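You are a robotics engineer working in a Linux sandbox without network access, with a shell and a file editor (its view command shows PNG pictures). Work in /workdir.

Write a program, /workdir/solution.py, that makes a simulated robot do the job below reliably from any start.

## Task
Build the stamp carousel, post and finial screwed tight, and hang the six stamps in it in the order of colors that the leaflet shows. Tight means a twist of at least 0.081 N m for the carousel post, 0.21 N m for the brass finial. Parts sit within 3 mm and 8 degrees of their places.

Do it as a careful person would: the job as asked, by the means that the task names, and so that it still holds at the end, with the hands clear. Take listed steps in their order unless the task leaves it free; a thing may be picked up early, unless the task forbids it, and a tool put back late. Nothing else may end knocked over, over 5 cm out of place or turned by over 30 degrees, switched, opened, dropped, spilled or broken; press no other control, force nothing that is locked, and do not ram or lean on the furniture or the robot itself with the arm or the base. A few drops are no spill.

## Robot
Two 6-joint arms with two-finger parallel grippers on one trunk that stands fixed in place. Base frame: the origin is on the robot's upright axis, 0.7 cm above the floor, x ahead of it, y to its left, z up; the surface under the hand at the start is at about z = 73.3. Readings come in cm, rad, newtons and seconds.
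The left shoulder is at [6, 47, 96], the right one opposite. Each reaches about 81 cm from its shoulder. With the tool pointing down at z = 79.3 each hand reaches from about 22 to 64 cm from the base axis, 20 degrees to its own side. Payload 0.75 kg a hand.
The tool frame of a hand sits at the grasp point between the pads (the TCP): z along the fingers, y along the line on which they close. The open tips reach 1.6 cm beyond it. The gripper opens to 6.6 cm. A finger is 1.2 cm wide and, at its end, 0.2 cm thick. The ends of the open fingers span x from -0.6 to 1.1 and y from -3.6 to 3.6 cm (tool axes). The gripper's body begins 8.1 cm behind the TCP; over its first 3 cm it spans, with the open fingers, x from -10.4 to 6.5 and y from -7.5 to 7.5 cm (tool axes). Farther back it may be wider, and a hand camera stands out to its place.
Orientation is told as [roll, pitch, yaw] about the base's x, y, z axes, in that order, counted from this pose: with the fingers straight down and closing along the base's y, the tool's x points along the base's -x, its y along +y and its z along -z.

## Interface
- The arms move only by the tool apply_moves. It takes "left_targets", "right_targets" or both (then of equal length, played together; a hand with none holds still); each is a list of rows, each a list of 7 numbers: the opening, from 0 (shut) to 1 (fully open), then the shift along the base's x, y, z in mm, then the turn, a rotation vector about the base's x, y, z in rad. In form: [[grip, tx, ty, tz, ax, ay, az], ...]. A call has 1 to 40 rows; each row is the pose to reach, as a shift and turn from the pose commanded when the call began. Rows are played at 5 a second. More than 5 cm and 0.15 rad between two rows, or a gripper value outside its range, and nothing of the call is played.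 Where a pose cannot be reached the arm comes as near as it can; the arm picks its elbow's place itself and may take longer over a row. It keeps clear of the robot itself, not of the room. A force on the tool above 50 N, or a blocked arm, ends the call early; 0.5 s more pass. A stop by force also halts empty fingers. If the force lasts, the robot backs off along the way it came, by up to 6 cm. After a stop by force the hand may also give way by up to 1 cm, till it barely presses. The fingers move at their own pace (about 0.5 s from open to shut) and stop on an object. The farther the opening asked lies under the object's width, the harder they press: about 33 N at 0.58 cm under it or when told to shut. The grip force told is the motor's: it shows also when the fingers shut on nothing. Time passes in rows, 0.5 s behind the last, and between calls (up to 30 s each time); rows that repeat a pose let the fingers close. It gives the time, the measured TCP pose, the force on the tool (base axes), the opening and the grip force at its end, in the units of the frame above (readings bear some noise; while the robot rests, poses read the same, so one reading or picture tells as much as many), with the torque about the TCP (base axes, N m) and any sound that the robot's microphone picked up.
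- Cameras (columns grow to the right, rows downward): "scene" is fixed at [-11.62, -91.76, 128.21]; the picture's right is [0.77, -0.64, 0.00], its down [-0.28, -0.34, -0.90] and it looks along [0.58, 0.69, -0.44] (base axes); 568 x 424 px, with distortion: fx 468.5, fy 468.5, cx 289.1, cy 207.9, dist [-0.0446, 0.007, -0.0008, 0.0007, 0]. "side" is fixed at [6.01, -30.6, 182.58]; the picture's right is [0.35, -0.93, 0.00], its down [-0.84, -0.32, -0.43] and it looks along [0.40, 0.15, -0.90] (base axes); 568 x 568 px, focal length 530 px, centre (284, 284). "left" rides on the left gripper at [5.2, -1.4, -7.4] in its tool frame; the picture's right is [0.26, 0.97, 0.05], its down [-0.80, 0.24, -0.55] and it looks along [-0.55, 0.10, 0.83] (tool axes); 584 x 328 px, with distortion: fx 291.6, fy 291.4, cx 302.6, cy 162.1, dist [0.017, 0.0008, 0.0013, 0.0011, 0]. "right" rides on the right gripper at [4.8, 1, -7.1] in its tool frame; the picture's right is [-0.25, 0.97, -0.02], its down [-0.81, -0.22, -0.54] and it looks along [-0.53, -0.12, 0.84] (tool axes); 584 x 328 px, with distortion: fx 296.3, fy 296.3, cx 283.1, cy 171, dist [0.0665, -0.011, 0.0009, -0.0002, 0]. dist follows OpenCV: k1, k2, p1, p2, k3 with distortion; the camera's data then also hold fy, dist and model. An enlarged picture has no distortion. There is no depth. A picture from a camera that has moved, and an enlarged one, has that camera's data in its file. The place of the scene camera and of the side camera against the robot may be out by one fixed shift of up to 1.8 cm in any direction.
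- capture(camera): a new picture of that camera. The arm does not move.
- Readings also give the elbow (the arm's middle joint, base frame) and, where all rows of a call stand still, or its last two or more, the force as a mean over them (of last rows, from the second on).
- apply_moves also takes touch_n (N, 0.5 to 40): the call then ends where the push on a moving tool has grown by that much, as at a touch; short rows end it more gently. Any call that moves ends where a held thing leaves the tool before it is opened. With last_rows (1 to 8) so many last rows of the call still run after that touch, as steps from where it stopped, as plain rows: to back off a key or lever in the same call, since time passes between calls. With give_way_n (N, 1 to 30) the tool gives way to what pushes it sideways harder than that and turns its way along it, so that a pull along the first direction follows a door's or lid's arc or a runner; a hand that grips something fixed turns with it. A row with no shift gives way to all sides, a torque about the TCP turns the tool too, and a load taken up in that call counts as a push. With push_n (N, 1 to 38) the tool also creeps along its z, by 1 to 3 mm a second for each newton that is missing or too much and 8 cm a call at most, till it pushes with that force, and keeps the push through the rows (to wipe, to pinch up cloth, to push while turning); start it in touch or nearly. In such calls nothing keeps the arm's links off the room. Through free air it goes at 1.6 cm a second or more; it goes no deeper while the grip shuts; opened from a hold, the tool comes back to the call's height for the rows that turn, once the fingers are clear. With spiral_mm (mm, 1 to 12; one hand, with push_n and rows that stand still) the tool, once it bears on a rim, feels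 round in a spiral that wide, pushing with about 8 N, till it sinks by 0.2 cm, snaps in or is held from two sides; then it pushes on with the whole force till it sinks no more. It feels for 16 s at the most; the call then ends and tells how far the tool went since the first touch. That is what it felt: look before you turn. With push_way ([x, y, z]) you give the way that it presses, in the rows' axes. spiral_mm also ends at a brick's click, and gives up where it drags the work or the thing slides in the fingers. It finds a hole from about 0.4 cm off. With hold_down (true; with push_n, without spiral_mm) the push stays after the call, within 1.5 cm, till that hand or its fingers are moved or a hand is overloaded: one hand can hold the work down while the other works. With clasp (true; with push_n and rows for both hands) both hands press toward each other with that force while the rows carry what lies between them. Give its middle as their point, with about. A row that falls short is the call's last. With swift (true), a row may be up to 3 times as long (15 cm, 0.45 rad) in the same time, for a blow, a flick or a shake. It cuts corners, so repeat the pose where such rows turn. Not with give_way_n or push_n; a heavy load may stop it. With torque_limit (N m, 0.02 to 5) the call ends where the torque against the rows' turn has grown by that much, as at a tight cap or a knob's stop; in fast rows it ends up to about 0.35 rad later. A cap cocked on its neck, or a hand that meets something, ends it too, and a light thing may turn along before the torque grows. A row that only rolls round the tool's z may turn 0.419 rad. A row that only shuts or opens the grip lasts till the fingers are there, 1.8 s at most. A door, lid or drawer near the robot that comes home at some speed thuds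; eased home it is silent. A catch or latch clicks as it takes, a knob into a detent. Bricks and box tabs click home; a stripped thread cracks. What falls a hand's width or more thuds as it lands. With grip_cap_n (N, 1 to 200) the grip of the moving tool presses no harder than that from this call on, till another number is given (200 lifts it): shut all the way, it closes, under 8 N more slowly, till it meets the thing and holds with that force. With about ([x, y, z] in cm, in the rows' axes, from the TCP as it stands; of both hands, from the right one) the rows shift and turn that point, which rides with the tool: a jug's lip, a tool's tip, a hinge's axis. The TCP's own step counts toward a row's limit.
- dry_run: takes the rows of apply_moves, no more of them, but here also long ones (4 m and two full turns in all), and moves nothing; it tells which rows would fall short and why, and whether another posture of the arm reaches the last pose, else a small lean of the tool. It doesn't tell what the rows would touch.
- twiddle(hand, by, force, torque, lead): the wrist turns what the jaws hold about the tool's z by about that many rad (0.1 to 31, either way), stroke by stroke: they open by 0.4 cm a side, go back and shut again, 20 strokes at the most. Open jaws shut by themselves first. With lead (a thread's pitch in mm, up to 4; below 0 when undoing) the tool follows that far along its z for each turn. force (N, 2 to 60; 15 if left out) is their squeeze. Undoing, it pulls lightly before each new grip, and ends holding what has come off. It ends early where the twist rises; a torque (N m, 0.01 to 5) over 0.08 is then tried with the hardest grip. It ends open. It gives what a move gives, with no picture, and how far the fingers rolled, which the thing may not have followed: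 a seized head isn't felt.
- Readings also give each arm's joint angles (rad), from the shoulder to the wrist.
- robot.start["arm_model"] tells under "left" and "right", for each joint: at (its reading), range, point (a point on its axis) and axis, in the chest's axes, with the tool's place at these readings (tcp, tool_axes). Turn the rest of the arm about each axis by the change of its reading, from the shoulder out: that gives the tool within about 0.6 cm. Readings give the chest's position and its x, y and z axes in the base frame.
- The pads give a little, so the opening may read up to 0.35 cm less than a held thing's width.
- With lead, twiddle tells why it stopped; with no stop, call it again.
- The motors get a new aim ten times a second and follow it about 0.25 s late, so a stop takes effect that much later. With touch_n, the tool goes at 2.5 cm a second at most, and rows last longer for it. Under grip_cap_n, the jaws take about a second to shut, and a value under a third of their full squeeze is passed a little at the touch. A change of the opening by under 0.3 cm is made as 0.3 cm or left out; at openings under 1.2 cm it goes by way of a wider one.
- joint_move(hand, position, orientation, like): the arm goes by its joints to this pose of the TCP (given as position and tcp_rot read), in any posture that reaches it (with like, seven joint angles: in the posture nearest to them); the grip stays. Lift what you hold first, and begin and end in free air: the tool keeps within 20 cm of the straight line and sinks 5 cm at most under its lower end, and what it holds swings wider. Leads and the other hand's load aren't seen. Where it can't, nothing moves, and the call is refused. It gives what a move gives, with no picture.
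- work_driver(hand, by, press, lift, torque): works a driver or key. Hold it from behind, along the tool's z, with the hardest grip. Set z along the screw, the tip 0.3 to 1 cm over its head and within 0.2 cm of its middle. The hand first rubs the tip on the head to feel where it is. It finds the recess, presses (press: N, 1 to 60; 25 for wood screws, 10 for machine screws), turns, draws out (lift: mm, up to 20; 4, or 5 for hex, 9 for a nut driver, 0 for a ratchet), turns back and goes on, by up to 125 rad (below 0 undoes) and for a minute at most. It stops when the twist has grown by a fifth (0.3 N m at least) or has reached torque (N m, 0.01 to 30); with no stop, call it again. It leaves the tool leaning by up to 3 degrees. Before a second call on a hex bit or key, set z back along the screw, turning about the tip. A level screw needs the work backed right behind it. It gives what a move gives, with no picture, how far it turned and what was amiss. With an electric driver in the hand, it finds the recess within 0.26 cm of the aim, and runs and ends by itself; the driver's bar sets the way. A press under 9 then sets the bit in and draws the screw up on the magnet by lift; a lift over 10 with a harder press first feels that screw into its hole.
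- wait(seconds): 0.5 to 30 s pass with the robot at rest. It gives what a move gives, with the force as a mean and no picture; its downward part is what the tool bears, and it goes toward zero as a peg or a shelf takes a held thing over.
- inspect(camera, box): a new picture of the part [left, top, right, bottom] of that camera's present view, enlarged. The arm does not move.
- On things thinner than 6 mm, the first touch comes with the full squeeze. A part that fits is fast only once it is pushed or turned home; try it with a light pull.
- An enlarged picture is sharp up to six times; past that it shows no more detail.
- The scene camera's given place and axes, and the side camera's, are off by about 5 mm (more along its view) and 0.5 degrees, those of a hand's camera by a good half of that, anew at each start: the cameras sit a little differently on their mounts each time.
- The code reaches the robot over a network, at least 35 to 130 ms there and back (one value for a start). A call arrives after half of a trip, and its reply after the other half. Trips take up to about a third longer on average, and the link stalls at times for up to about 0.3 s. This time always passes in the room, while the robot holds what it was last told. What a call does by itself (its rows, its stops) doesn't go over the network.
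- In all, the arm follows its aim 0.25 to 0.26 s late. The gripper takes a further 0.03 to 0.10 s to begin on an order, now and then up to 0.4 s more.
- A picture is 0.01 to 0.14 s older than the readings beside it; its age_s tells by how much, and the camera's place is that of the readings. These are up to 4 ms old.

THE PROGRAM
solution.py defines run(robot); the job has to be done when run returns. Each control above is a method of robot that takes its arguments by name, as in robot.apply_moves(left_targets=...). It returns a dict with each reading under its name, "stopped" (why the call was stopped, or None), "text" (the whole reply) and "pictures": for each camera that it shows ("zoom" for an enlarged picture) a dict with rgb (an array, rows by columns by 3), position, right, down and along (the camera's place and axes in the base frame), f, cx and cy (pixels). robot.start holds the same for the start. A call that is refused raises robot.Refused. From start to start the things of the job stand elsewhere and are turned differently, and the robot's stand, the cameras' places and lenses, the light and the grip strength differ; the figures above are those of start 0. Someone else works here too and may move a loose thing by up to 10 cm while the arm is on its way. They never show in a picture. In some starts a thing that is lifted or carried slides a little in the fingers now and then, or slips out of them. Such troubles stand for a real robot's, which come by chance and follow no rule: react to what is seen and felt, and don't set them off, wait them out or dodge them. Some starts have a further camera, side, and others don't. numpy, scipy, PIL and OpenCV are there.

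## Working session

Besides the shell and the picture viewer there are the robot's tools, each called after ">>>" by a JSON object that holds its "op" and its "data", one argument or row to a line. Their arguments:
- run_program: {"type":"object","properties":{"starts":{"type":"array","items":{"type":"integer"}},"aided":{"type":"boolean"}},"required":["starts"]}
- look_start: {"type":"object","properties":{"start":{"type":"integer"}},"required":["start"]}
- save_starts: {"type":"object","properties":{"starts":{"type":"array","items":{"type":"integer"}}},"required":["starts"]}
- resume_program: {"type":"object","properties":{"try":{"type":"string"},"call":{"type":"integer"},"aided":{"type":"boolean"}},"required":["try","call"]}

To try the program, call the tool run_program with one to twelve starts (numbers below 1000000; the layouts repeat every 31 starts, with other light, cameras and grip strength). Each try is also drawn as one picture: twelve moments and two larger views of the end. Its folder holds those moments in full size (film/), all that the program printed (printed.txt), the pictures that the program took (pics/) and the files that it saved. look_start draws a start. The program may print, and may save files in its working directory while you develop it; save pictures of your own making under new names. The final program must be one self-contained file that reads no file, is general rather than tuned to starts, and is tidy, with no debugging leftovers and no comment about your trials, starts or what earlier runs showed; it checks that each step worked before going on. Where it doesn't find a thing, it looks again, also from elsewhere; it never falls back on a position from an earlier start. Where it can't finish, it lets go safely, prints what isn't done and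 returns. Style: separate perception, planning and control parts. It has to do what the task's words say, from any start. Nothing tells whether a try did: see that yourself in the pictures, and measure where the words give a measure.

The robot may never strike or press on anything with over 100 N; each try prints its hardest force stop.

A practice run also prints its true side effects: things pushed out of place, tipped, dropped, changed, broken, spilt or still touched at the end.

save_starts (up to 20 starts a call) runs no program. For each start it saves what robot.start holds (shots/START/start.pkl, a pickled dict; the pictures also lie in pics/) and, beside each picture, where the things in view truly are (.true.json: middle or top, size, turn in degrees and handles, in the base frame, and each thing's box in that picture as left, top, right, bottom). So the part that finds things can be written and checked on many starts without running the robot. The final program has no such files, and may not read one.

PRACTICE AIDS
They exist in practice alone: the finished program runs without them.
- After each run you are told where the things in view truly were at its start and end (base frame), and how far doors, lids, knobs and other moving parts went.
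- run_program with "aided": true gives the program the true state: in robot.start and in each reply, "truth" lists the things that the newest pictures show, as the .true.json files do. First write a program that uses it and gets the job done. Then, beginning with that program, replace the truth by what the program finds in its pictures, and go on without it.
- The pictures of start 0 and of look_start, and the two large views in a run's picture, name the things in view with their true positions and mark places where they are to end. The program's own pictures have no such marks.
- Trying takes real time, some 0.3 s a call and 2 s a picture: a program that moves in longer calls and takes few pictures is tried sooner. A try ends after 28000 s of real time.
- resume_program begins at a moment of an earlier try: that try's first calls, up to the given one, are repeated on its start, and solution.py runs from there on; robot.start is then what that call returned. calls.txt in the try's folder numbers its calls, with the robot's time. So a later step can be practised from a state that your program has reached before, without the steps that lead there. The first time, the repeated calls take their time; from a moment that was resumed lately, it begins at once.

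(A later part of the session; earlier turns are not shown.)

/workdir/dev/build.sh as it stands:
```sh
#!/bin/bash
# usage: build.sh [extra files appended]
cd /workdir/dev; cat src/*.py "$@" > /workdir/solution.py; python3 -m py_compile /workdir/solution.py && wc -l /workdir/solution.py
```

```bash
cd /workdir/dev && cat src/35_scene.py
```

```text
# ======================================================================================
# Perception: finding the parts on the table
# ======================================================================================

class Search:
    """Seeks shapes on the table by how well their outlines run along edges in several pictures."""

    CORNER, STEP, TILE, TILES = np.array([10.0, -75.0]), 0.3, 32, (8, 14)

    def __init__(self, views, table, known):
        self.views, self.table, self.known = views, table, list(known)
        self.fields = [self._edge_field(view) for view in views]
        cells = np.moveaxis(np.indices(np.array(self.TILES) * self.TILE), 0, 2)
        self.grid = np.dstack([self.CORNER + self.STEP * cells, np.full(cells.shape[:2], table)])

    @staticmethod
    def _edge_field(view):
        """Each pixel's edge as a vector of twice its angle, of length 1 for a clear edge; and a weight."""
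        image = view.softened(2.0)
        dx, dy = cv2.Sobel(image, -1, 1, 0, scale=1 / 8), cv2.Sobel(image, -1, 0, 1, scale=1 / 8)
        xx, xy, yy = (cv2.GaussianBlur(np.sum(product, axis=2), (0, 0), 0.8) for product in (dx * dx, dx * dy, dy * dy))
        power = xx + yy + 6.0 ** 2
        return np.dstack([yy - xx, -2 * xy, power]) / power[..., None]

    def _open_fields(self):
        """The edge fields without the fingers and the things that are known."""
        fields = []
        for view, field in zip(self.views, self.fields):
            pixels = np.dstack(np.meshgrid(*(np.arange(1.5, size, 4) for size in view.size)))
            clear = in_sight(view, view.eye + 80 * view.rays(pixels.reshape(-1, 2)), self.known)
            clear = cv2.erode(clear.reshape(pixels.shape[:2]).astype(np.float32), np.ones((3, 3)))
            fields.append(field * cv2.resize(clear, tuple(view.size))[..., None])
        return fields

    def spots_like(self, template, count):
        """The points of the table where a thing, posed about the origin, best matches the pictures."""
        sums, fields = np.zeros(self.grid.shape[:2] + (2,), np.float32), self._open_fields()
        for i, j in np.ndindex(self.TILES):
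            tile = np.s_[i * self.TILE:(i + 1) * self.TILE, j * self.TILE:(j + 1) * self.TILE]
            middle = self.grid[tile].mean(axis=(0, 1))
            thing, shifts = template.at(shifted(template.pose, middle)), (self.grid[tile] - middle).reshape(-1, 3)
            for view, field in zip(self.views, fields):
                if view.shows(thing.middle, -5) and norm(middle - view.eye) < 62:
                    points, along, outline = edge_points(view, thing, 30)
                    (x, y), values = along[outline].T, sample(field, view.project(points[outline, None] + shifts))
                    match = (x * x - y * y) @ values[..., 0] + 2 * x * y @ values[..., 1]
                    sums[tile] += np.column_stack([match, values[..., 2].sum(axis=0)]).reshape(self.TILE, -1, 2) / len(x)
        scores = sums[..., 0] / (sums[..., 1] + 0.8)
        return [self.grid[i, j] for i, j in peaks(scores, 6, count) if scores[i, j] > 0.15]

    def flats(self, height):
        """The pictures laid on a level plane, and where on it they show anything."""
        return map(np.array, zip(*[laid_flat(view, self.grid + height * UP, self.known) for view in self.views]))

    def dark_spots(self, height, count):
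        """The points of the table over which, at a height, there is something large, round and dark."""
        images, masks = self.flats(height)
        image = np.where(masks.any(axis=0)[..., None], masked_median(images, masks), np.float32(90))
        return [self.grid[i, j] for i, j in peaks(dark_rounds(image, 4.4 / self.STEP, 7.8 / self.STEP), 20, count)]

    def flat_ground(self, foot):
        """Points of the green table and of the wooden boards, and how far all round each the ground is flat."""
        images, masks = self.flats(0.0)
        logs = np.log(np.array([cv2.GaussianBlur(image, (0, 0), 1.0) for image in images]) + 5)
        greenness, warmth = logs[..., 1] - logs[..., 0], logs[..., 0] - logs[..., 2]
        away = self.grid - foot.level(0)
        mostly_table = (abs(away[..., 0] - 14) < 22) & (abs(away[..., 1]) < 48)
        for camera in {id(view.errors) for view in self.views}:
            own = np.array([id(view.errors) == camera for view in self.views])
            if np.any(masks[own] & mostly_table):
                greenness[own] -= np.percentile(greenness[own][masks[own] & mostly_table], 75)
                warmth[own] -= np.percentile(warmth[own][masks[own] & mostly_table], 25)
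        unseen = distance_transform_edt(~masks.any(axis=0), return_indices=True)
        spots, rooms = self.grid.copy(), np.zeros(self.grid.shape[:2])
        for height, looks in ((0.0, (abs(greenness) < 0.11) & (abs(warmth) < 0.16)), (BOARD_THICKNESS, warmth > 0.33)):
            ground = (np.sum(masks * np.where(looks, 1.0, -0.9), axis=0) > 0)[tuple(unseen[1])] & (unseen[0] < 10)
            ground[norm(away) < foot.shape.radius * foot.scale + 1.5] = height == 0
            ground = np.pad(cv2.medianBlur(ground.astype(np.uint8), 5), 1)
            room = cv2.distanceTransform(ground, cv2.DIST_L2, 5)[1:-1, 1:-1] * self.STEP
            spots[room > rooms, 2] = self.table + height
            rooms = np.maximum(rooms, room)
        return spots[::4, ::4].reshape(-1, 3), rooms[::4, ::4].ravel()

    def best_fit(self, thing, spot, poses, spread):
        """The best fit of a thing that has one of some poses about a spot."""
        fits = [Fit(thing.at(shifted(pose, spot)), self.views, spread, self.known, count=70).solve((1.0,))
                for pose in poses]
        fits = [fit.solve((0.5, 0.15, 0.05)) for fit in sorted(fits, key=lambda fit: -fit.evidence)[:2]]
        return max(fits, key=lambda fit: fit.evidence)

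    def fit_near(self, thing):
        return self.best_fit(thing, np.zeros(3), [thing.pose], freedom(0.3, 0.2, 0.03 * (lean(thing.pose) > 0.01), 0.1))

    def fits_for(self, thing, poses, spread, count):
        """The best fits at the spots that look most like the thing in the first of the poses."""
        return [self.best_fit(thing, spot, poses, spread) for spot in self.spots_like(thing.at(poses[0]), count)]

    def accept(self, fits, least):
        """The things of the best fits that are good enough, not yet known and clear of others; now they are known."""
        count = len(self.known)
        for fit in sorted(fits, key=lambda fit: -fit.evidence):
            thing = fit.thing
            if fit.evidence > least and not any(own.name == thing.name or own.overlaps(thing) for own in self.known):
                self.known.append(thing)
        return self.known[count:]


def yawed(pose, count, period=2 * np.pi):
    return [upright(np.zeros(3), k * period / count) @ pose for k in range(count)]


DISC_TURNS = yawed(np.eye(4), 4, np.pi / 3)


def resting(thing, tilt, roll=0.0):
    """The pose of a thing that rests on the ground with its axis tilted, with its grip over the origin."""
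    thing = thing.at(make_pose(axes=rotation([tilt, 0, 0]) @ rotation(roll * UP)))
    lowest = thing.points(thing.shape.solid.corners)[:, 2].min()
    return shifted(thing.pose, -np.r_[thing.level(GRIPS[thing.kind].height)[:2], lowest])


def lying(thing):
    return resting(thing, 1.52 if thing.kind == "stamp" else np.pi / 2)


def colour_at(points, views, others):
    seen = np.vstack([sample(view.rgb, view.project(points))[in_sight(view, points, others)] for view in views])
    return np.median(seen, axis=0) if len(seen) else np.full(3, 128.0)


def knob_colour(stamp, views, others):
    """The name of the colour that a stamp's knob has in the pictures; hue counts for more than brightness."""
    colour = colour_at(stamp.points(box(*[(-0.4, 0.4)] * 3) + KNOB_MIDDLE * UP), views, others)
    ratios = np.log((colour + 15.0) / (np.array([USUAL_COLOURS[name] for name in COLOURS]) + 15.0))
    return COLOURS[norm(ratios - 0.75 * ratios.mean(axis=1, keepdims=True)).argmin()]


def block_turn(view, stamp, others):
    """By how much the long edges on the near side of an upright stamp's block are turned against its pose."""
    xs, ys = np.arange(-1.9, 1.9, 0.03), np.arange(-0.8, 0.8, 0.03) + 1.2 * np.sign(stamp.own(view.eye)[1])
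    image, mask = laid_flat(view, stamp.points(box(xs, ys, [BLOCK_TOP])).reshape(len(xs), -1, 3), others)
    rise = np.gradient(image, axis=1) * mask[..., None]
    return np.radians(max(np.arange(-25, 25.5, 0.5),
                          key=lambda angle: np.sum(rotate(rise, -angle, order=1).sum(axis=0) ** 2) - abs(angle)))


class Scene:
    """What is known of the table and of the things that are not in a hand. `mounted` things make up the carousel."""

    def __init__(self, leaflet):
        self.things, self.mounted = {"leaflet": leaflet}, ["foot"]
        self.table, self.scale = leaflet.skin[:, 2].min(), None
        self.spots = self.room = None
        self.last_seen, self.first_views = {}, []

    @property
    def next_part(self):
        return next((name for name in PARTS if name not in self.mounted), None)

    def others(self, *names):
        return [thing for name, thing in self.things.items() if name not in names]

    def obstacles(self, *without):
        return np.vstack([thing.skin for thing in self.others(*without)])

    def peril(self, points):
        """By how much points are nearer to the table's edge than is safe for a thing that may fall."""
        borders = ConvexHull(self.spots[self.room > 4, :2]).equations
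        return np.maximum(0, 9 + (points[..., :2] @ borders[:, :2].T + borders[:, 2]).max(axis=-1))

    def put(self, thing):
        """Notes a thing's pose. What is mounted moves as one, but a screwed part may run along its thread."""
        if thing.name in self.mounted and thing.name in self.things:
            motion = thing.pose @ inverse(self.things[thing.name].pose)
            motion[2, 3] *= thing.name not in SCREWS
            for name in self.mounted:
                self.things[name] = self.things[name].at(motion @ self.things[name].pose)
        self.things[thing.name] = self.last_seen[thing.name] = thing
        return thing

    def take(self, name):
        """Takes a thing out of the scene."""
        self.mounted = [other for other in self.mounted if other != name]
        return self.things.pop(name)

    def mount(self, name):
        """Makes a thing a part of the carousel."""
        thing = straightened(self.things[name])
        if name in PARTS:
            foot = self.things["foot"]
            self.put(foot.at(shifted(foot.pose, (thing.middle - foot.middle) * [1, 1, 0])))
        self.things[name] = thing
        self.mounted.append(name)

    def measure(self, name, views, spread):
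        """Fits a thing afresh near where it is thought to be."""
        fit = refit(self.things[name], views, spread, self.others(name))
        if not fit.convincing:
            raise Trouble(f"{fit.thing} is not where it was seen")
        return self.put(fit.thing)

    def measure_carousel(self, views, level):
        if "disc" in self.mounted:
            return self.measure("disc", views, freedom(level, 0.5 * level, yaw=0.2 * level))
        return self.measure("foot", views, freedom(level, 0.3 * level))

    def count_seats(self, views):
        """The disc looks the same after a sixth of a turn; the stamps in it tell how it stands."""
        hung, centre = [self.things[name] for name in self.mounted if name in COLOURS], self.things["disc"].middle
        others = self.others(*COLOURS)

        def evidence(turn):
            stamps = [stamp.at(turned(stamp.pose, turn, centre)) for stamp in hung]
            return sum(Fit(stamp, views, freedom(0.15, 0.1), others, count=70).solve().evidence
                       for stamp in stamps if knob_colour(stamp, views, others) == stamp.name) - 0.1 * turn.any()

        turn = max((k * np.pi / 3 * UP for k in range(6)), key=evidence)
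        self.put(self.things["disc"].at(turned(self.things["disc"].pose, turn, centre)))

    def stud_top(self, name):
        """The top of the thread that the post or the finial goes on."""
        if name == "post":
            return self.things["foot"].level(SHAPES["foot"].height)
        return self.things["disc"].level(SHAPES["post"].height - POST_SHOULDER)

    def seat(self, number):
        """The pose of a stamp that hangs in a seat of the disc, with its y axis outward. Seats count clockwise."""
        disc = self.things["disc"]
        angle = -number * np.pi / 3
        return upright(disc.points(SEAT_RADIUS * heading(angle) + (PLATE_TOP - KNOB_UNDERSIDE) * UP),
                       azimuth(disc.pose[:3, 0]) + angle - np.pi / 2)

    def seat_for(self, stamp, number):
        """That one of a seat's two poses which is nearer to a stamp's."""
        seat = self.seat(number)
        return turned(seat, np.pi * UP * (seat[:3, 0] @ stamp.pose[:3, 0] < 0))

    def slot_of(self, thing):
        """The number of the seat in whose slot a thing hangs; None if it is elsewhere."""
        gaps = [norm(thing.level(0) - self.seat(number)[:3, 3]) for number in range(6) if "disc" in self.mounted]
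        return int(np.argmin(gaps)) if min(gaps, default=np.inf) < 2.5 else None

    def sits_well(self, name, number):
        """Whether a stamp is well within what is allowed; most so outward, where the slot does not hold it."""
        stamp = self.things[name]
        seated = stamp.at(self.seat_for(stamp, number))
        offset = (stamp.level(KNOB_UNDERSIDE) - seated.level(KNOB_UNDERSIDE)) @ self.seat(number)[:3, :3]
        return (norm(offset[:2]) < 0.75 * ALLOWED_SHIFT and offset[1] < 0.48 * ALLOWED_SHIFT
                and abs(offset[2]) < ALLOWED_SHIFT
                and norm(rotation_vector(stamp.pose @ inverse(seated.pose))) < 0.75 * ALLOWED_TURN)

    def review(self, name, number, view):
        """Sees how a stamp sits in its seat; only if it sits well does it count as a part of the carousel."""
        self.measure_carousel([view], 0.4)
        stamp = self.take(name)
        stamp = stamp.at(make_pose(stamp.level(0), self.seat_for(stamp, number)))
        self.put(stamp.at(turned(stamp.pose, block_turn(view, stamp, self.others()) * UP)))
        with contextlib.suppress(Trouble):
            self.measure(name, [view], freedom(0.15, 0.05))
            if self.sits_well(name, number):
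                self.mount(name)


class Survey:
    """Finds the carousel and the loose things in pictures from high over the table, and notes them in the scene."""

    PLAIN = 0.45        # evidence with which a fit is taken at once; fainter ones get what is left over
    FAINT = {"disc": 0.37, "stamp": 0.31, "post": 0.29, "finial": 0.37}
    OFF_TABLE = 17.0    # the peril of places beyond the table's edge

    def __init__(self, scene, views):
        self.scene, self.views = scene, views
        self.search = Search(views, scene.table, [scene.things["leaflet"]])

    def run(self, thorough):
        """Returns the names of what is not seen. If thorough, it seeks things in odd places and poses, too."""
        scene = self.scene
        if not self._find_carousel():
            return ["foot"]
        loose = [Thing(name, scene.scale) for name in PARTS + COLOURS if name not in scene.mounted]
        scene.things = {name: scene.things[name] for name in ["leaflet", *scene.mounted]}
        self.search = search = Search(self.views, scene.table, scene.others())
        found, fits = [], {}
        for kind in self.FAINT:
            wanted = [thing for thing in loose if thing.kind == kind]
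            if wanted:
                fits[kind] = self._candidates(wanted, thorough)
                found += search.accept(fits[kind], self.PLAIN)
        for kind, own in fits.items():
            found += search.accept(own, self.FAINT[kind] + 0.05 * (not thorough))
        for thing in found:
            self._note(thing)
        scene.spots, scene.room = search.flat_ground(scene.things["foot"])
        return [thing.name for thing in loose if thing.name not in scene.things]

    def _candidates(self, wanted, thorough):
        """Fits over the table for some things of one kind. Those of stamps are named by their colour."""
        scene, kind = self.scene, wanted[0].kind
        usual, odd = {"disc": (self._discs, self._odd_discs), "stamp": (self._stamps, self._odd_stamps),
                      "post": (self._posts, self._odd_posts), "finial": (self._finials, self._odd_finials)}[kind]
        fits = [self.search.fit_near(scene.last_seen[own.name]) for own in wanted if own.name in scene.last_seen]
        fits += usual(*wanted)
        if thorough:
            fits += [fit for fit in odd(*wanted) if fit.evidence > self.FAINT[kind] and self._is_new(fit)]
        if kind == "stamp":
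            for fit in fits:
                fit.thing.name = knob_colour(fit.thing, self.views, self.search.known)
        return [fit for fit in fits if scene.spots is None or scene.peril(fit.thing.middle) < self.OFF_TABLE]

    def _is_new(self, fit):
        """Whether the edges that a fit lies on were not yet there before the work began."""
        before = Fit(fit.thing, self.scene.first_views, freedom(0.2, 0.2), count=70).solve((1.0, 0.2))
        return before.quality < 0.65 * fit.quality

    def _true_end_up(self, finial):
        """The pose of a finial that stands on one of its ends: a dark spot on top is its bore."""
        half = finial.shape.height * finial.scale / 2 * UP
        others = [other for other in self.search.known if other is not finial]
        spot, ring = (colour_at(finial.middle + half + lathe((radius, 0))[0], self.views, others).sum()
                      for radius in (0.12, 0.7))
        return turned(make_pose(finial.middle - half), [np.pi * (spot < 0.6 * ring), 0, 0], finial.middle)

    def _note(self, thing):
        scene, name = self.scene, thing.name
        on_end = name == "finial" and abs(thing.pose[2, 2]) > 0.92
        thing = scene.put(thing.at(self._true_end_up(thing)) if on_end else thing)
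        if name in SCREWS and lean(thing.pose) < 0.25:
            scene.put(straightened(thing))
            if name == scene.next_part and norm(thing.level(0.3) - scene.stud_top(name)) < 0.7:
                scene.mount(name)

    def _find_carousel(self):
        scene, search = self.scene, self.search
        if scene.next_part == "disc" and "disc" not in scene.things:
            fit = search.best_fit(Thing("disc", scene.scale), scene.things["post"].level(POST_SHOULDER), DISC_TURNS,
                                  freedom(0.5, 0.2, yaw=0.15))
            if fit.evidence > 0.42:
                scene.mount(scene.put(fit.thing).name)
        thing, poses, spread, spots, least = Thing("foot"), [np.eye(4)], freedom(0.8, 0.6, size=0.05), [], 0.58
        if scene.scale:
            thing, least = (scene.things["disc"], 0.3) if "disc" in scene.mounted else (scene.things["foot"], 0.42)
            spots = [np.r_[thing.pose[:2, 3], scene.table]]
            poses = [turned(shifted(thing.pose, -spots[0]), yaw * UP) for yaw in np.linspace(-0.4, 0.4, 5)]
            spread = freedom(0.8, 0.2, yaw=0.1)
        spots += search.dark_spots(poses[0][2, 3] + 0.6, 3)
        for found in search.accept([search.best_fit(thing, spot, poses, spread) for spot in spots], least):
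            scene.scale = scene.put(found).scale
            scene.table = scene.things["foot"].pose[2, 3]
            if "disc" in scene.mounted:
                scene.count_seats(self.views)
            return True
        return False

    def _discs(self, disc):
        return [self.search.best_fit(disc, spot + 0.4 * UP, DISC_TURNS, freedom(0.8, 0.4, 0.04, 0.15))
                for spot in self.search.dark_spots(0.7, 3)]

    def _odd_discs(self, disc):
        return [self.search.best_fit(disc, spot + 0.9 * UP, DISC_TURNS, freedom(1.2, 0.8, 0.15, 0.15))
                for spot in self.search.dark_spots(0.7, 3)]

    def _by_knobs(self, stamps, height, poses, spread):
        """Fits of a stamp at the spots where a knob seems to be."""
        stamp = stamps[0]
        middle = stamp.at(poses[0]).level(KNOB_MIDDLE) + height * UP
        knob = Thing("knob", stamp.scale, make_pose(middle - KNOB_MIDDLE * stamp.scale * UP))
        return [self.search.best_fit(stamp, spot + height * UP, poses, spread)
                for spot in self.search.spots_like(knob, len(stamps) + 2)]

    def _stamps(self, *stamps):
        return (self._by_knobs(stamps, 0.3, yawed(np.eye(4), 4, np.pi), freedom(0.3, 0.4, yaw=0.35))
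                + self._by_knobs(stamps, 0.3, yawed(lying(stamps[0]), 12), freedom(0.4, 0.3, 0.03, 0.25)))

    def _odd_stamps(self, *stamps):
        askew = [pose for tilt, roll in ((1.25, 0), (1.8, 0), (1.75, np.pi / 2))
                 for pose in yawed(resting(stamps[0], tilt, roll), 12)]
        fits = self._by_knobs(stamps, 1.2, yawed(np.eye(4), 4, np.pi), freedom(0.4, 0.4, 0.15, 0.35))
        for poses in (askew, askew[::-1]):
            fits += self._by_knobs(stamps, 0.3, poses, freedom(0.5, 0.5, 0.15, 0.25))
        if "disc" in self.scene.mounted:
            fits += [self.search.best_fit(stamps[0], 0.6 * seat[:3, 1], [seat], freedom(0.5, 0.15, 0.03, 0.2))
                     for seat in map(self.scene.seat, range(6))]
        return fits

    def _on_its_stud(self, part):
        if part.name != self.scene.next_part:
            return []
        return [self.search.fit_near(part.at(make_pose(self.scene.stud_top(part.name) - 0.3 * UP)))]

    def _posts(self, post):
        return self.search.fits_for(post, [make_pose(0.4 * UP)], freedom(0.3, 0.4), 3)

    def _odd_posts(self, post):
        fits = self._on_its_stud(post)
        for pose in yawed(shifted(lying(post), 0.3 * UP), 18, np.pi):
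            fits += self.search.fits_for(post, yawed(pose, 2), freedom(0.5, 0.3, 0.04, 0.08), 2)
        return fits

    def _finials(self, finial):
        return self.search.fits_for(finial, [make_pose(0.4 * UP)], freedom(0.3, 0.4, 0.25), 3)

    def _tumbled_finials(self, finial, height):
        poses = [make_pose(height * UP), shifted(resting(finial, np.pi), height * UP)]
        fits = self.search.fits_for(finial, poses, freedom(0.3, 0.4, 0.25), 3)
        for pose in yawed(shifted(lying(finial), height * UP), 6, np.pi):
            fits += self.search.fits_for(finial, yawed(pose, 2), freedom(0.3, 0.4, 0.05, 0.25), 2)
        return fits

    def _odd_finials(self, finial):
        fits = self._on_its_stud(finial) + self._tumbled_finials(finial, 0.4)
        if "disc" in self.scene.mounted:
            plate = self.scene.things["disc"].level(PLATE_TOP)
            fits += [fit for fit in self._tumbled_finials(finial, plate[2] - self.scene.table)
                     if norm(fit.thing.middle - plate) < DISC_RADIUS]
        return fits
```

```bash
cd /workdir/dev && sed -i 's/OFF_TABLE = 17.0 /OFF_TABLE = 13.5 /' src/35_scene.py && cat dev/resume.txt resume.txt 2>/dev/null; ./build.sh h_log.py h2.py && cat src/60_skills.py src/55_hand.py
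```

```text
2680 /workdir/solution.py
# ======================================================================================
# Control: joining the parts
# ======================================================================================

def search_pattern(*radii):
    """No shift, then rings of level shifts."""
    return [np.zeros(3)] + [radius * heading(angle) for ring, radius in enumerate(radii, 1)
                            for angle in np.arange(6 * ring) * np.pi / 3 / ring]


class Screwing:
    """Screws the post onto the foot, or the finial onto the post, stroke by stroke."""

    FIRST_ROLL, STROKE = -2.4, 4.7
    PRESS, HARD_PRESSES = 3.0, (7.0, 12.0, 18.0, 18.0)
    RISE, RESERVE = 0.06, 0.075     # N m: the twist that shows that a part is down, and what is added to be sure

    def __init__(self, hand, name):
        self.hand, self.arm, self.scene = hand, hand.arm, hand.scene
        self.name, self.screw = name, SCREWS[name]
        self.drag, self.angle = [], 0.0

    def _over_stud(self, shift):
        """The pose of the load with its mouth at a shift from the top of the stud, and the wrist wound back."""
        mouth = self.scene.stud_top(self.name) + shift
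        return make_pose(mouth, pointing_down(self.arm.kinematics, mouth, self.FIRST_ROLL) @ self.hand.load.pose)

    def _look_at_both(self, views, level):
        views.append(self.hand.look(level))
        self.scene.measure_carousel(views[-2:], level)
        load = self.hand.load
        if lean(load.pose, -UP) > 0.1 or norm(load.level(0)[:2]) > 0.45:
            raise Trouble(f"{load} sits askew in the fingers")

    def start(self):
        """Sets the load on the stud and turns it until the thread has centred it and draws it down."""
        hand, views = self.hand, []
        hand.travel(hand.tool_for(self._over_stud(4 * UP)))
        self._look_at_both(views, 0.4)
        hand.carry(self._over_stud(1.0 * UP))
        self._look_at_both(views, 0.2)
        for attempt in range(4):
            hand.carry(self._over_stud(0.3 * UP * (attempt == 0)), 0.2, touching=attempt > 0)
            hand.align(self._over_stud(0.3 * UP * (attempt == 0)))
            hand.require(self.arm.bear(self.PRESS + 2))
            if self._catches(0.18 + 0.04 * attempt):
                hand.require(self.arm.bear(0))
                hand.let_go()
                self.scene.mount(self.name)
                return
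            hand.require(self.arm.roll(-self.STROKE - 0.4))
            self.angle = 0.0
        raise Trouble(f"the thread of {hand.load} does not catch")

    def _catches(self, play):
        height = self.arm.pose[2, 3]
        self._turn(1.2)
        sinking = height - self.arm.pose[2, 3]
        try:
            self._look_at_both([], 0.2)
        except Trouble:
            if not self.hand.grips(self.hand.load):
                raise
            return False
        mouth = self.hand.held.level(0) - self.scene.stud_top(self.name)
        return sinking > 0.025 and norm(mouth[:2]) < play + 0.2 * (mouth[2] < -0.2)

    def finish(self):
        """Runs the part down until the twist rises, and tightens it."""
        hand, presses = self.hand, list(self.HARD_PRESSES)
        while presses:
            turns_left = self.screw.turns - (self.angle + self.STROKE) / (2 * np.pi)
            self._grip_anew(self.FIRST_ROLL, self.screw.off_axis, self.screw.grip_force)
            hand.require(self.arm.bear(self.PRESS))
            seated = self._turn(0.3, watchful=True) if turns_left < 1.2 else self._turn(1.2)
            self._ease_and_open()
            if seated or turns_left < -0.5:
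                twist = self._tighten(presses[0])
                if twist > self.screw.tight + (self.RESERVE if len(presses) > 2 else 0.02):
                    return
                if twist > self.RISE or turns_left < -3:
                    presses.pop(0)
        raise Trouble(f"the {self.name} does not get tight")

    def return_to_work(self):
        """Brings the open fingers over the part, whose thread has caught before."""
        thing = self.scene.things[self.name]
        self.hand.open(opening_for(thing))
        self.hand.travel(pointing_down(self.arm.kinematics, thing.level(thing.shape.height) + 4 * UP, self.FIRST_ROLL))
        self.scene.measure(self.name, [self.hand.look()], freedom(0.5, 0.3))

    def turn_carousel(self, angle):
        """Turns the whole carousel clockwise by its tight finial, for a stroke at most."""
        self.return_to_work()
        self._grip_anew(self.FIRST_ROLL, self.screw.off_axis, 200)
        count = int(np.ceil(min(angle, self.STROKE) / 0.8))
        for step in [min(angle, self.STROKE) / count] * count:
            self.hand.require(self.arm.bear(0) or self.arm.roll(step, 0.1))
            disc = self.scene.things["disc"]
            self.scene.put(disc.at(turned(disc.pose, -step * UP)))
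            self.scene.measure_carousel([self.hand.look()], 0.4)
        self._ease_and_open()
        self.hand.back_off()
        self.scene.measure_carousel([self.hand.look()], 0.4)

    def _grip_anew(self, roll, off_axis, force):
        hand, arm = self.hand, self.arm
        hand.require(arm.roll(roll - arm.posture[5] * arm.kinematics.mirror))
        thing = self.scene.measure(self.name, [hand.look()], freedom(0.25, 0.12))
        tool = (pointing_down(arm.kinematics, thing.level(self.screw.tips) + TIPS * UP, roll)
                @ make_pose([-off_axis, 0, 0]))
        if norm((tool - arm.pose)[:3, 3]) > 0.5:
            hand.move(tool, 0.3)
        arm.settle(tool, TIPS * UP, 0.1, 0.15)
        hand.shut_on(thing, force)

    def _ease_and_open(self):
        self.hand.require(self.arm.bear(0))
        self.hand.open(opening_for(self.scene.things[self.name]))

    def _turn(self, step, watchful=False):
        """Rolls for a stroke. Returns True if it stopped because the twist rose over what free turning takes."""
        count = int(np.ceil(self.STROKE / step))
        for _ in range(count):
            self.hand.require(self.arm.roll(self.STROKE / count))
            self.angle += self.STROKE / count
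            if watchful and self._twist(1) > self.RISE - 0.01 and self._twist(4) > self.RISE:
                return True
            self.drag.append(self.arm.twist())
        return False

    def _twist(self, readings):
        return self.arm.twist(readings) - np.median(self.drag)

    def _tighten(self, press):
        """Twists with the hardest grip, leaning on the part so that the foot stays. Returns the twist reached."""
        self._grip_anew(0.0, PAD_MIDDLE, 200)
        self.hand.require(self.arm.bear(press))
        wanted, twists = self.screw.tight + self.RESERVE, []
        while len(twists) < 25 and max(twists, default=0) <= wanted:
            self.hand.require(self.arm.roll(0.02))
            twists.append(self._twist(4 if self._twist(1) > wanted - 0.02 else 1))
        self._ease_and_open()
        return twists[-1] if twists[-1] > wanted else np.mean(twists[-10:])


def measure_post(hand):
    """Takes the mean of where the post is seen from all round, which evens out the camera's errors."""
    top, posts = hand.scene.things["post"].level(SHAPES["post"].height), []
    for roll in (-2.1, 0.0, 2.1):
        hand.travel(pointing_down(hand.arm.kinematics, top + 3.2 * UP, roll))
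        posts.append(hand.scene.measure("post", [hand.look()], freedom(0.25, 0.1)))
    hand.scene.put(posts[0].at(make_pose(np.mean([post.level(0) for post in posts], axis=0), posts[0].pose)))


def find_post(hand):
    """Feels for the top of the post with the bore of the disc that is in the fingers."""
    top, axis = hand.scene.things["post"].level(SHAPES["post"].height), hand.load.pose[:3, 2]

    def over_post(shift):
        return make_pose(top + shift, straightened(hand.held).pose)

    for shift in search_pattern(0.2, 0.4):
        hand.carry(over_post(shift + 1.0 * UP))
        hand.look(0.25)
        if lean(hand.load.pose, axis) > 0.45:
            break
        hand.carry(over_post(shift + 0.3 * UP), 0.2)
        hand.align(over_post(shift + 0.3 * UP))
        hand.carry(over_post(shift - 0.65 * UP), 0.1, touching=True)
        if hand.held.level(0)[2] < top[2] - 0.25:
            return
    raise Trouble("the disc does not find the post")


def lower_disc(hand):
    """Slides the disc down the post onto the shoulder, and wiggles it to and fro where it sticks."""
    shoulder, start = hand.scene.things["post"].level(POST_SHOULDER)[2], straightened(hand.held).pose
    height, wiggles = start[2, 3], 0
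    while height > shoulder - 0.55 and wiggles < 24:
        aside = min(0.1 * np.sqrt(wiggles), 0.3) * heading(2.6 * wiggles)
        hand.carry(shifted(start, aside + (height - 0.65 - start[2, 3]) * UP), 0.1, touching=True)
        before, height = height, hand.held.level(0)[2]
        if height > before - 0.15:
            wiggles += 1
            if height < shoulder + 0.5:
                hand.require(hand.arm.bear(0))
                hand.let_go()
                hand.scene.mount("disc")
                return hand.back_off()
    raise Trouble("the disc does not come to rest on the post's shoulder")


def look_under_rim(hand, name):
    """A picture of the disc in which the block of a stamp that hangs under it shows best how it is turned."""
    scene = hand.scene
    stamp, disc = scene.things[name], scene.things["disc"]
    top, outward = stamp.level(stamp.shape.height), heading(azimuth(stamp.middle - disc.middle))

    def worth(view):
        probes = EdgeProbes(view, stamp, scene.others(name), 60)
        motion = norm(probes.jacobian[:, 5]) * np.sqrt(probes.share / max(len(probes.points), 1))
        return motion * min(share_in_sight(view, disc, scene.others("disc")), 0.45)

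    tools = [make_pose(top + out * outward + height * UP, tool_axes(azimuth(outward) + turn))
             for out, height, turn in box((-3, 0, 3, 6), (5, 9), np.arange(8) * np.pi / 4)]
    reaching = 0.3 * heading(azimuth(top - hand.arm.kinematics.shoulder) - np.pi / 2)
    hand.open(FULL_OPENING)
    return hand.look_from(tools + [turned(tool, reaching) for tool in tools], worth)


class Hanging:
    """Leads a stamp's neck through a slot of the disc and lets the knob down on the seat."""

    def __init__(self, hand, number):
        self.hand, self.scene, self.number = hand, hand.scene, number

    @staticmethod
    def way_out(seat):
        """Shifts from a seat: up, out of the slot, and clear of the disc."""
        return [0.7 * UP, 2.8 * seat[:3, 1] + 0.7 * UP, 3.8 * seat[:3, 1] + 3.5 * UP]

    def _seat(self, shift=np.zeros(3)):
        """The load's pose at a shift from its seat, with a slight bias away from the slot."""
        inward = -self.scene.seat(self.number)[:3, 1]
        return shifted(self.scene.seat_for(self.hand.held, self.number), shift + 0.04 * inward)

    def _stage(self, number):
        return self._seat(self.way_out(self.scene.seat(self.number))[number])

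    def bring(self, goal):
        """Brings the load from afar to the mouth of its slot; `goal` tells which way round."""
        hand, scene = self.hand, self.scene
        views = [hand.look_at("disc", hand.tool_for(goal))]
        scene.measure_carousel(views, 0.5)
        hand.travel(hand.tool_for(self._stage(2)))
        hand.carry(self._stage(1))
        scene.measure_carousel(views + [hand.look()], 0.2)
        hand.align(self._stage(1), KNOB_UNDERSIDE, 0.1)

    def take_hold(self, hop):
        """Grips a stamp that is in the slot, and lifts its knob off the disc."""
        hand = self.hand
        self.scene.measure_carousel(hand.approach(hop), 0.4)
        hand.seize(hop.name)
        hand.move(shifted(hand.arm.pose, 0.5 * UP), 0.1, touching=True)

    def lead_out(self):
        for stage in range(3):
            self.hand.carry(self._stage(stage), 0.15, touching=True)

    def let_down(self):
        """Leads the load along the slot, sets it on its seat and lets go."""
        hand, scene = self.hand, self.scene
        try:
            hand.carry(self._stage(0), 0.12, touching=True)
            view = hand.look()
            if share_in_sight(view, scene.things["disc"], scene.others("disc")) > 0.08:
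                scene.measure_carousel([view], 0.15)
            if norm((hand.held.level(KNOB_UNDERSIDE) - self._seat()[:3, 3])[:2]) > 0.9:
                raise Trouble(f"{hand.load} does not go into its slot")
            hand.align(self._seat(0.3 * UP), KNOB_UNDERSIDE, 0.07)
        except Trouble:
            if hand.grips(hand.load):
                self.lead_out()
            raise
        hand.carry(self._seat(), 0.1, touching=True)
        hand.let_go()
        hand.back_off()


# ======================================================================================
# Control: taking, carrying and putting down
# ======================================================================================

class Hand:
    """One arm at work in the scene. `load` is what it holds, posed in the tool's frame."""

    def __init__(self, arm):
        self.arm = arm
        self.scene = self.partner = self.load = self.view = None

    @property
    def held(self):
        return self.load.at(self.arm.pose @ self.load.pose)

    @property
    def empty(self):
        return self.arm.opening < 0.4

    def require(self, reason):
        """Raises if the robot ended a move early."""
        if reason:
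            raise Trouble(f"the {self.arm.side} arm stopped: {reason}")

    def planner(self):
        other = self.partner.arm
        obstacles = np.vstack([self.scene.obstacles(), hand_points(other.kinematics, other.posture)])
        return Planner(self.arm.kinematics, obstacles, self.scene.table + BOARD_THICKNESS, self.arm.opening, self.load)

    def go(self, posture):
        """Takes a free way to a posture."""
        way = self.planner().route(self.arm.posture, posture)
        if way is None or self.arm.kinematics.slack(posture) < -0.1:
            raise Trouble(f"the {self.arm.side} arm has no free way")
        self.require(self.arm.sweep(way, 0.7 if self.load else 1.0))

    def travel(self, tool):
        """Takes a free way to a tool pose, once the other arm has made room."""
        self.partner.rest()
        self.go(self.arm.kinematics.solve(tool))

    def rest(self):
        if norm(self.arm.posture - rest_posture(self.arm)) > 0.1:
            self.go(rest_posture(self.arm))

    def move(self, tool, pace=0.5, touching=False, lag=1.2):
        """Goes straight to a tool pose; unless it may touch something, it has to get there but for a lag."""
        self.require(self.arm.glide(tool, pace, touching=touching))
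        self.require(not touching and norm((tool - self.arm.pose)[:3, 3]) > lag and "something is in its way")

    def open(self, width):
        if abs(self.arm.grip * FULL_OPENING - width) > 0.1:
            self.require(self.arm.set_grip(width))

    def tool_for(self, pose):
        """The tool's pose that puts the load at a pose."""
        return pose @ inverse(self.load.pose)

    def carry(self, pose, pace=0.3, touching=False):
        self.move(self.tool_for(pose), pace, touching)

    def align(self, pose, height=0.0, level=0.06):
        """Brings the point of the load's axis at this height finely to where the pose has it."""
        self.arm.settle(self.tool_for(pose), self.load.level(height), level, 0.15)

    def grips(self, thing):
        return -0.6 < self.arm.opening - GRIPS[thing.kind].width * thing.scale < 0.35

    def look(self, slip=0.15):
        """Takes a picture, and sees in it how the load now sits in the fingers."""
        view = self.view = self.arm.look()
        if self.load:
            if not self.grips(self.load):
                raise Trouble(f"{self.load} is not in the fingers")
            spread = np.array([slip, 0.08, slip, 0.015, GRIPS[self.load.kind].swing * slip, 0.25 * slip, 0])
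            guess = self.load.at(view.tool @ self.load.pose)
            fit = refit(guess, [view], spread, self.scene.others(), view.tool, slipped(guess, view.tool))
            if not fit.convincing:
                raise Trouble(f"{self.load} is not seen in the fingers")
            self.load, view.carried = fit.thing.at(inverse(view.tool) @ fit.thing.pose), [fit.thing]
        return view

    def look_from(self, tools, worth):
        """Takes a picture from the free one of some tool poses whose view is worth most."""
        self.partner.rest()
        planner = self.planner()
        tools = [tool for tool in tools if planner.allows(self.arm.kinematics.solve(tool), 1.5)]
        if not tools:
            raise Trouble(f"the {self.arm.side} arm has no free place to look from")
        self.travel(max(tools, key=lambda tool: worth(self.view.imagined(tool, self.arm.opening))))
        return self.look(0.3)

    def look_at(self, name, tool):
        """Takes a picture from a place near a tool pose where the fingers and the load hide little of a thing."""
        thing, others, steps = self.scene.things[name], self.scene.others(name), np.linspace(-12, 12, 9)

        def worth(view):
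            return (min(share_in_sight(view, thing, others), 0.55) - 0.015 * norm((view.tool - tool)[:3, 3])
                    - 0.02 * bool(self.load) * self.scene.peril(view.tool[:3, 3]))

        return self.look_from([shifted(tool, shift) for shift in box(steps, steps, (3, 6, 10, 14))], worth)

    def shut_on(self, thing, force=200):
        self.require(self.arm.set_grip(0.0, grip_cap_n=force))
        if not self.grips(thing):
            raise Trouble(f"the fingers missed {thing}")

    def seize(self, name):
        """Shuts the fingers on a thing that lies between them; from now on it is the load."""
        self.shut_on(self.scene.things[name])
        thing = self.scene.take(name)
        self.load = thing.at(inverse(self.arm.pose) @ thing.pose)
        self.load.pose[1, 3] -= self.load.level(GRIPS[thing.kind].height)[1]

    def approach(self, hop):
        """Brings the open fingers round a thing, looking at it twice on the way. Returns the pictures."""
        planned, views = self.scene.things[hop.name].pose, []

        def tool_as_seen(level, height):
            views.append(self.look())
            thing = self.scene.measure(hop.name, views, freedom(level, height, 0.03 * (lean(planned) > 0.01), 0.05))
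            if lean(thing.pose, planned[:3, 2]) > 0.3:
                raise Surprise(f"{thing} leans otherwise than it seemed to")
            return thing.pose @ hop.grasp

        self.arm.tried.append(planned @ hop.grasp)
        self.open(hop.opening)
        self.travel(backed(planned @ hop.grasp, HOVER))
        tool = tool_as_seen(0.5, 0.15)
        self.move(backed(tool, HOVER / 2))
        self.move(tool, 0.3)
        self.arm.settle(tool_as_seen(0.2, 0.2), TIPS * UP, 0.1, 0.12)
        return views

    def pick(self, hop):
        """Grips a thing and lifts it; it goes back if it is held fast or is then not seen in the fingers."""
        self.approach(hop)
        self.seize(hop.name)
        down = self.arm.pose
        try:
            self.move(shifted(down, Transfer.LIFT[0]), 0.3, lag=0.8)
            self.look(0.3)
        except Trouble:
            if not self.empty:
                self.set_on_ground(down)
            raise
        self._trim_camera()

    def _trim_camera(self):
        """The fingers hold the load right between them; if the picture says otherwise, the camera's seat is out."""
        correction = np.array([0, -0.7, 0]) * np.clip(self.load.level(GRIPS[self.load.kind].height), -0.2, 0.2)
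        self.arm.errors.values[6:9] += correction @ self.arm.mount[:3, :3]
        self.load.pose = shifted(self.load.pose, correction)

    def let_go(self):
        thing = self.scene.put(self.held)
        self.load = None
        self.open(opening_for(thing))

    def back_off(self):
        self.move(backed(self.arm.pose, HOVER / 2), 0.3, touching=True)
        self.move(backed(self.arm.pose, HOVER / 2))

    def set_on_ground(self, tool):
        """Lowers the load step by step until the ground bears it or the tool is just past a pose, and lets go."""
        start, goal = self.arm.pose, shifted(tool, -0.4 * UP)
        for pose in between(start, goal, np.linspace(0, 1, 2 + int(norm((goal - start)[:3, 3]) / 0.7))[1:]):
            self.move(pose, 0.15, touching=True)
            if self.arm.pose[2, 3] > pose[2, 3] + 0.4:
                break
        self.require(self.arm.bear(0))
        self.let_go()

    def put_down(self, pose):
        self.travel(self.tool_for(shifted(pose, Transfer.LIFT[0])))
        with contextlib.suppress(Trouble):
            self.look(0.3)
            self.carry(shifted(pose, 1.4 * UP))
            self.align(shifted(pose, 0.9 * UP), level=0.3)
        self.set_on_ground(self.tool_for(pose))
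        self.back_off()

    def slide_foot(self, hop, site):
        """Takes the heavy foot by its stud, right over the boss, and draws it along; eases it where it sticks."""
        self.approach(hop)
        foot = self.scene.things["foot"]
        self.move(shifted(self.arm.pose, -0.55 * UP), 0.1, touching=True)
        self.shut_on(foot)
        self.require(self.arm.bear(0))
        start, way, lift = self.arm.pose, (site - foot.level(0)) * [1, 1, 0], 0.05
        for length in np.linspace(0, norm(way) + 0.8, 2 + int(norm(way) / 1.5))[1:]:
            goal = shifted(start, length * unit(way) + lift * UP)
            self.move(goal, 0.3, touching=True)
            lag = norm((goal - self.arm.pose)[:2, 3])
            lift += 0.3 * (lag > 2.2)
            if lag > 4.5:
                break
        self.move(make_pose(self.arm.pose[:3, 3], start), 0.15, touching=True)
        self.open(hop.opening)
        self.scene.put(foot.at(shifted(foot.pose, (self.arm.pose - start)[:3, 3] * [1, 1, 0])))
        self.back_off()
        self.scene.measure_carousel([self.look()], 0.6)

    def withdraw(self):
        """Gets clear of the work, and puts down what is still in the fingers unless that is fast."""
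        self.arm.pause()
        if self.empty:
            self.load = None
        here = self.arm.pose
        if self.load and self.planner().clearance(self.arm.posture) < 1.5:
            self.move(shifted(here, 1.5 * UP), 0.2, touching=True)
            if self.arm.pose[2, 3] < here[2, 3] + 0.7:
                self.set_on_ground(here)
            else:
                self.move(shifted(here, 4 * UP), 0.3, touching=True)
        if self.load:
            self.put_down(Transfer(self.scene, [self.arm], self.held, inverse(self.load.pose)[None]).parking_pose())
        elif self.planner().clearance(self.arm.posture) < 1.5:
            if self.arm.grip == 0:
                self.open(self.arm.opening + FINGER_ROOM)
            self.back_off()
        self.rest()
```

```bash
cd /workdir/dev && grep -n "OFF_TABLE" src/*.py && cat resume.txt; ./build.sh h_log.py h2.py && cat h2.py && ls /workdir /workdir/tries 2>/dev/null | tail -30
```

```text
src/35_scene.py:269:    OFF_TABLE = 13.5    # the peril of places beyond the table's edge
src/35_scene.py:308:        return [fit for fit in fits if scene.spots is None or scene.peril(fit.thing.middle) < self.OFF_TABLE]
2680 /workdir/solution.py

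def truthgap(t):
    x=TRUTH.get(LONG.get(t.name))
    return x and 'vsT %s Tyaw %d tilt %d'%(((t.middle-x['centre'])*10).round().astype(int),x['yaw'],x['tilt'])
def brief(*ns): return ' '.join('%s%s/%d/%d'%(n[:3],TRUTH[LONG[n]]['centre'],TRUTH[LONG[n]]['yaw'],TRUTH[LONG[n]]['tilt']) for n in ns if LONG[n] in TRUTH)
def hook(cls,name,after=None,before=None):
    f=getattr(cls,name)
    def g(*a,**k):
        b=before and before(*a,**k);r=f(*a,**k)
        if after: after(r,b,*a,**k)
        return r
    g.__name__=name;setattr(cls,name,g)
def _fit(r,b,f,*a):
    if f.count>100:
        log('   fit q%.2f s%.1f'%(f.quality,f.seen),show(f.thing),'d',((f.thing.middle-b)*10).round(1),truthgap(f.thing));f.views[-1].__dict__.setdefault('fits',[]).append(f.thing.at(f.thing.pose.copy()))
hook(Fit,'solve',_fit,lambda f,*a:f.thing.middle)
hook(Calibration,'solve',lambda r,b,c:log('cal %.2f'%c.misfit,c.point,*[np.r_[np.degrees(e.values[:6]),e.values[6:9]*10].round(1) for e in c.errors]))
hook(Survey,'run',lambda r,b,s,*a,**k:log('SURVEY missing',r,'table %.1f s %s'%(s.scene.table,s.scene.scale),*['\n      %s %s'%(show(t),truthgap(t)) for t in s.scene.things.values()]))
hook(Search,'accept',lambda r,b,s,fits,*a:log('   accept',len(r),fits and fits[0].thing.kind,np.array(sorted([f.evidence for f in fits])[::-1][:9])))
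hook(Transfer,'first_hop',lambda h,b,*a:log('HOP',h.name,h.side,'tilt %d cost %.1f'%(180-np.degrees(lean(h.grasp)),h.cost),h.goal[:3,3],h.final))
hook(Hand,'go',lambda r,b,h,q:log('   go',h.arm.side,q,((h.arm.pose-h.arm.kinematics.forward(q))[:3,3]*10).round(1)))
hook(Hand,'move',lambda r,b,h,P,*a,**k:log('   move err',((h.arm.pose-P)[:3,3]*10).round(1),state(h.arm)))
hook(Hand,'look',lambda r,b,h,*a:h.load and log('   in hand',h.load.level(GRIPS[h.load.kind].height),np.degrees(h.load.pose[:3,2]).round(1),'w',h.arm.opening))
hook(Hand,'shut_on',lambda r,b,h,t,*a:log('   shut %.2f'%(h.arm.opening-GRIPS[t.kind].width*t.scale),state(h.arm)))
hook(Arm,'settle',lambda r,b,a,P,*x,**k:log('   settle',r,NCALL[0]-b,((a.pose-P)[:3,3]*10).round(1)),lambda *a,**k:NCALL[0])
hook(Arm,'bear',lambda r,b,a,F:log('   bear',F,'moved',((a.pose[:3,3]-b)*10).round(1),state(a)),lambda a,F:a.pose[:3,3])
TW=[]
hook(Arm,'twist',lambda r,b,a,n=1:(not TW or TW[-1][0]!=NCALL[0]) and TW.append((NCALL[0],'%d%s'%(r*100,'*'*(n>1)))))
def _tw(r,b,s,*a,**k): log('   turn',r,'moved',((s.arm.pose[:3,3]-b)*10).round(1),' '.join(x[1] for x in TW),s.arm.read('ft_force'),brief('foot',s.name));TW.clear()
for _n in('_turn','_tighten'): hook(Screwing,_n,_tw,lambda s,*a,**k:s.arm.pose[:3,3])
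hook(Screwing,'_look_at_both',lambda r,b,s,*a:log('   MOUTH',((s.hand.held.level(0)-s.scene.stud_top(s.name))*10).round(1),brief('foot',s.name)))
def _sits(r,b,s,name,number,*x):
    t=s.things[name];p=t.at(s.seat_for(t,number));S=s.seat(number);log('   SITS',r,((t.level(4.3)-p.level(4.3))@S[:3,:3]*10).round(1),np.degrees(rotation_vector(t.pose@inverse(p.pose))).round(1),trueseat(name,s.scale))
def trueseat(n,sc):
    if LONG[n] not in TRUTH: return ''
    d,t=TRUTH[LONG['disc']],TRUTH[LONG[n]];v=np.array(t['centre'])-d['centre'];a=np.degrees(azimuth(v));da=wrap(a-d['yaw'],60)
    return 'TRUE tan %.1f rad %.1f dz %.1f yaw %.0f tilt %d'%(-np.radians(da)*52,(norm(v[:2])-5.2*sc)*10,v[2],wrap(t['yaw']-(a-da)-90,180),t['tilt'])
hook(Scene,'sits_well',_sits)
def _ti(self,*a): Exception.__init__(self,*a);log('TROUBLE',*a)
Trouble.__init__=_ti
def _ck(job,step,*a):
    job.arms[0].link.call('wait',seconds=.5);log('STEP',job.steps[0][0],'cpu %d'%time.process_time());dump((job,TRUTH),'ck_%d.pkl'%NCALL[0])
hook(Job,'insist',None,_ck)
def _att(action,*a):
    try: action(*a)
    except Trouble as t: print('Trouble',t);return False
    except Exception: log('Error',traceback.format_exc());print('ERR');return False
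    return True
Job.attempt=staticmethod(_att)
def verdict(job):
    if not TRUTH or not job.scene: return ''
    job.arms[0].link.call('capture',camera='scene');sc=job.scene.scale;d=TRUTH[LONG['disc']];E=[];A=[]
    listing=[NAMES[t['name']] for t in CALLS[-1][3].get('truth',[]) if 'office' in t['name']]
    for n in listing:
        t=TRUTH[LONG[n]];v=np.array(t['centre'])-d['centre'];a=np.degrees(azimuth(v));da=wrap(a-d['yaw'],60);A.append(a)
        E.append([np.hypot(np.radians(da)*52,(norm(v[:2])-5.2*sc)*10),abs(wrap(t['yaw']-(a-da)-90,180)),t['tilt']])
    s='worst mm/yaw/tilt %s order %s'%(np.max(E,axis=0).round(1),(np.diff(A)%360/60).round().astype(int));log('VERDICT',s);return s
def run(robot):
    try:
        f=open('/workdir/dev/resume.txt').read().strip()
        if f:
            job,T=undump('/workdir/runs/'+f);TRUTH.update(T);l=job.arms[0].link;l.robot=robot;l.readings=robot.start;NCALL[0]=int(f[:-4].split('_')[-1])
        else: job=Job(robot)
        r=job.run();log('END',r);print('left:',r,verdict(job))
    except Exception: log(traceback.format_exc());print('ERR')
    dump(VIEWS,'views.pkl');dump(({a:b for a,b in robot.start.items() if a!='pictures'},CALLS),'calls.pkl')
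/workdir:
__pycache__
dev
pics
runs
shots
solution.py
start0
view
```

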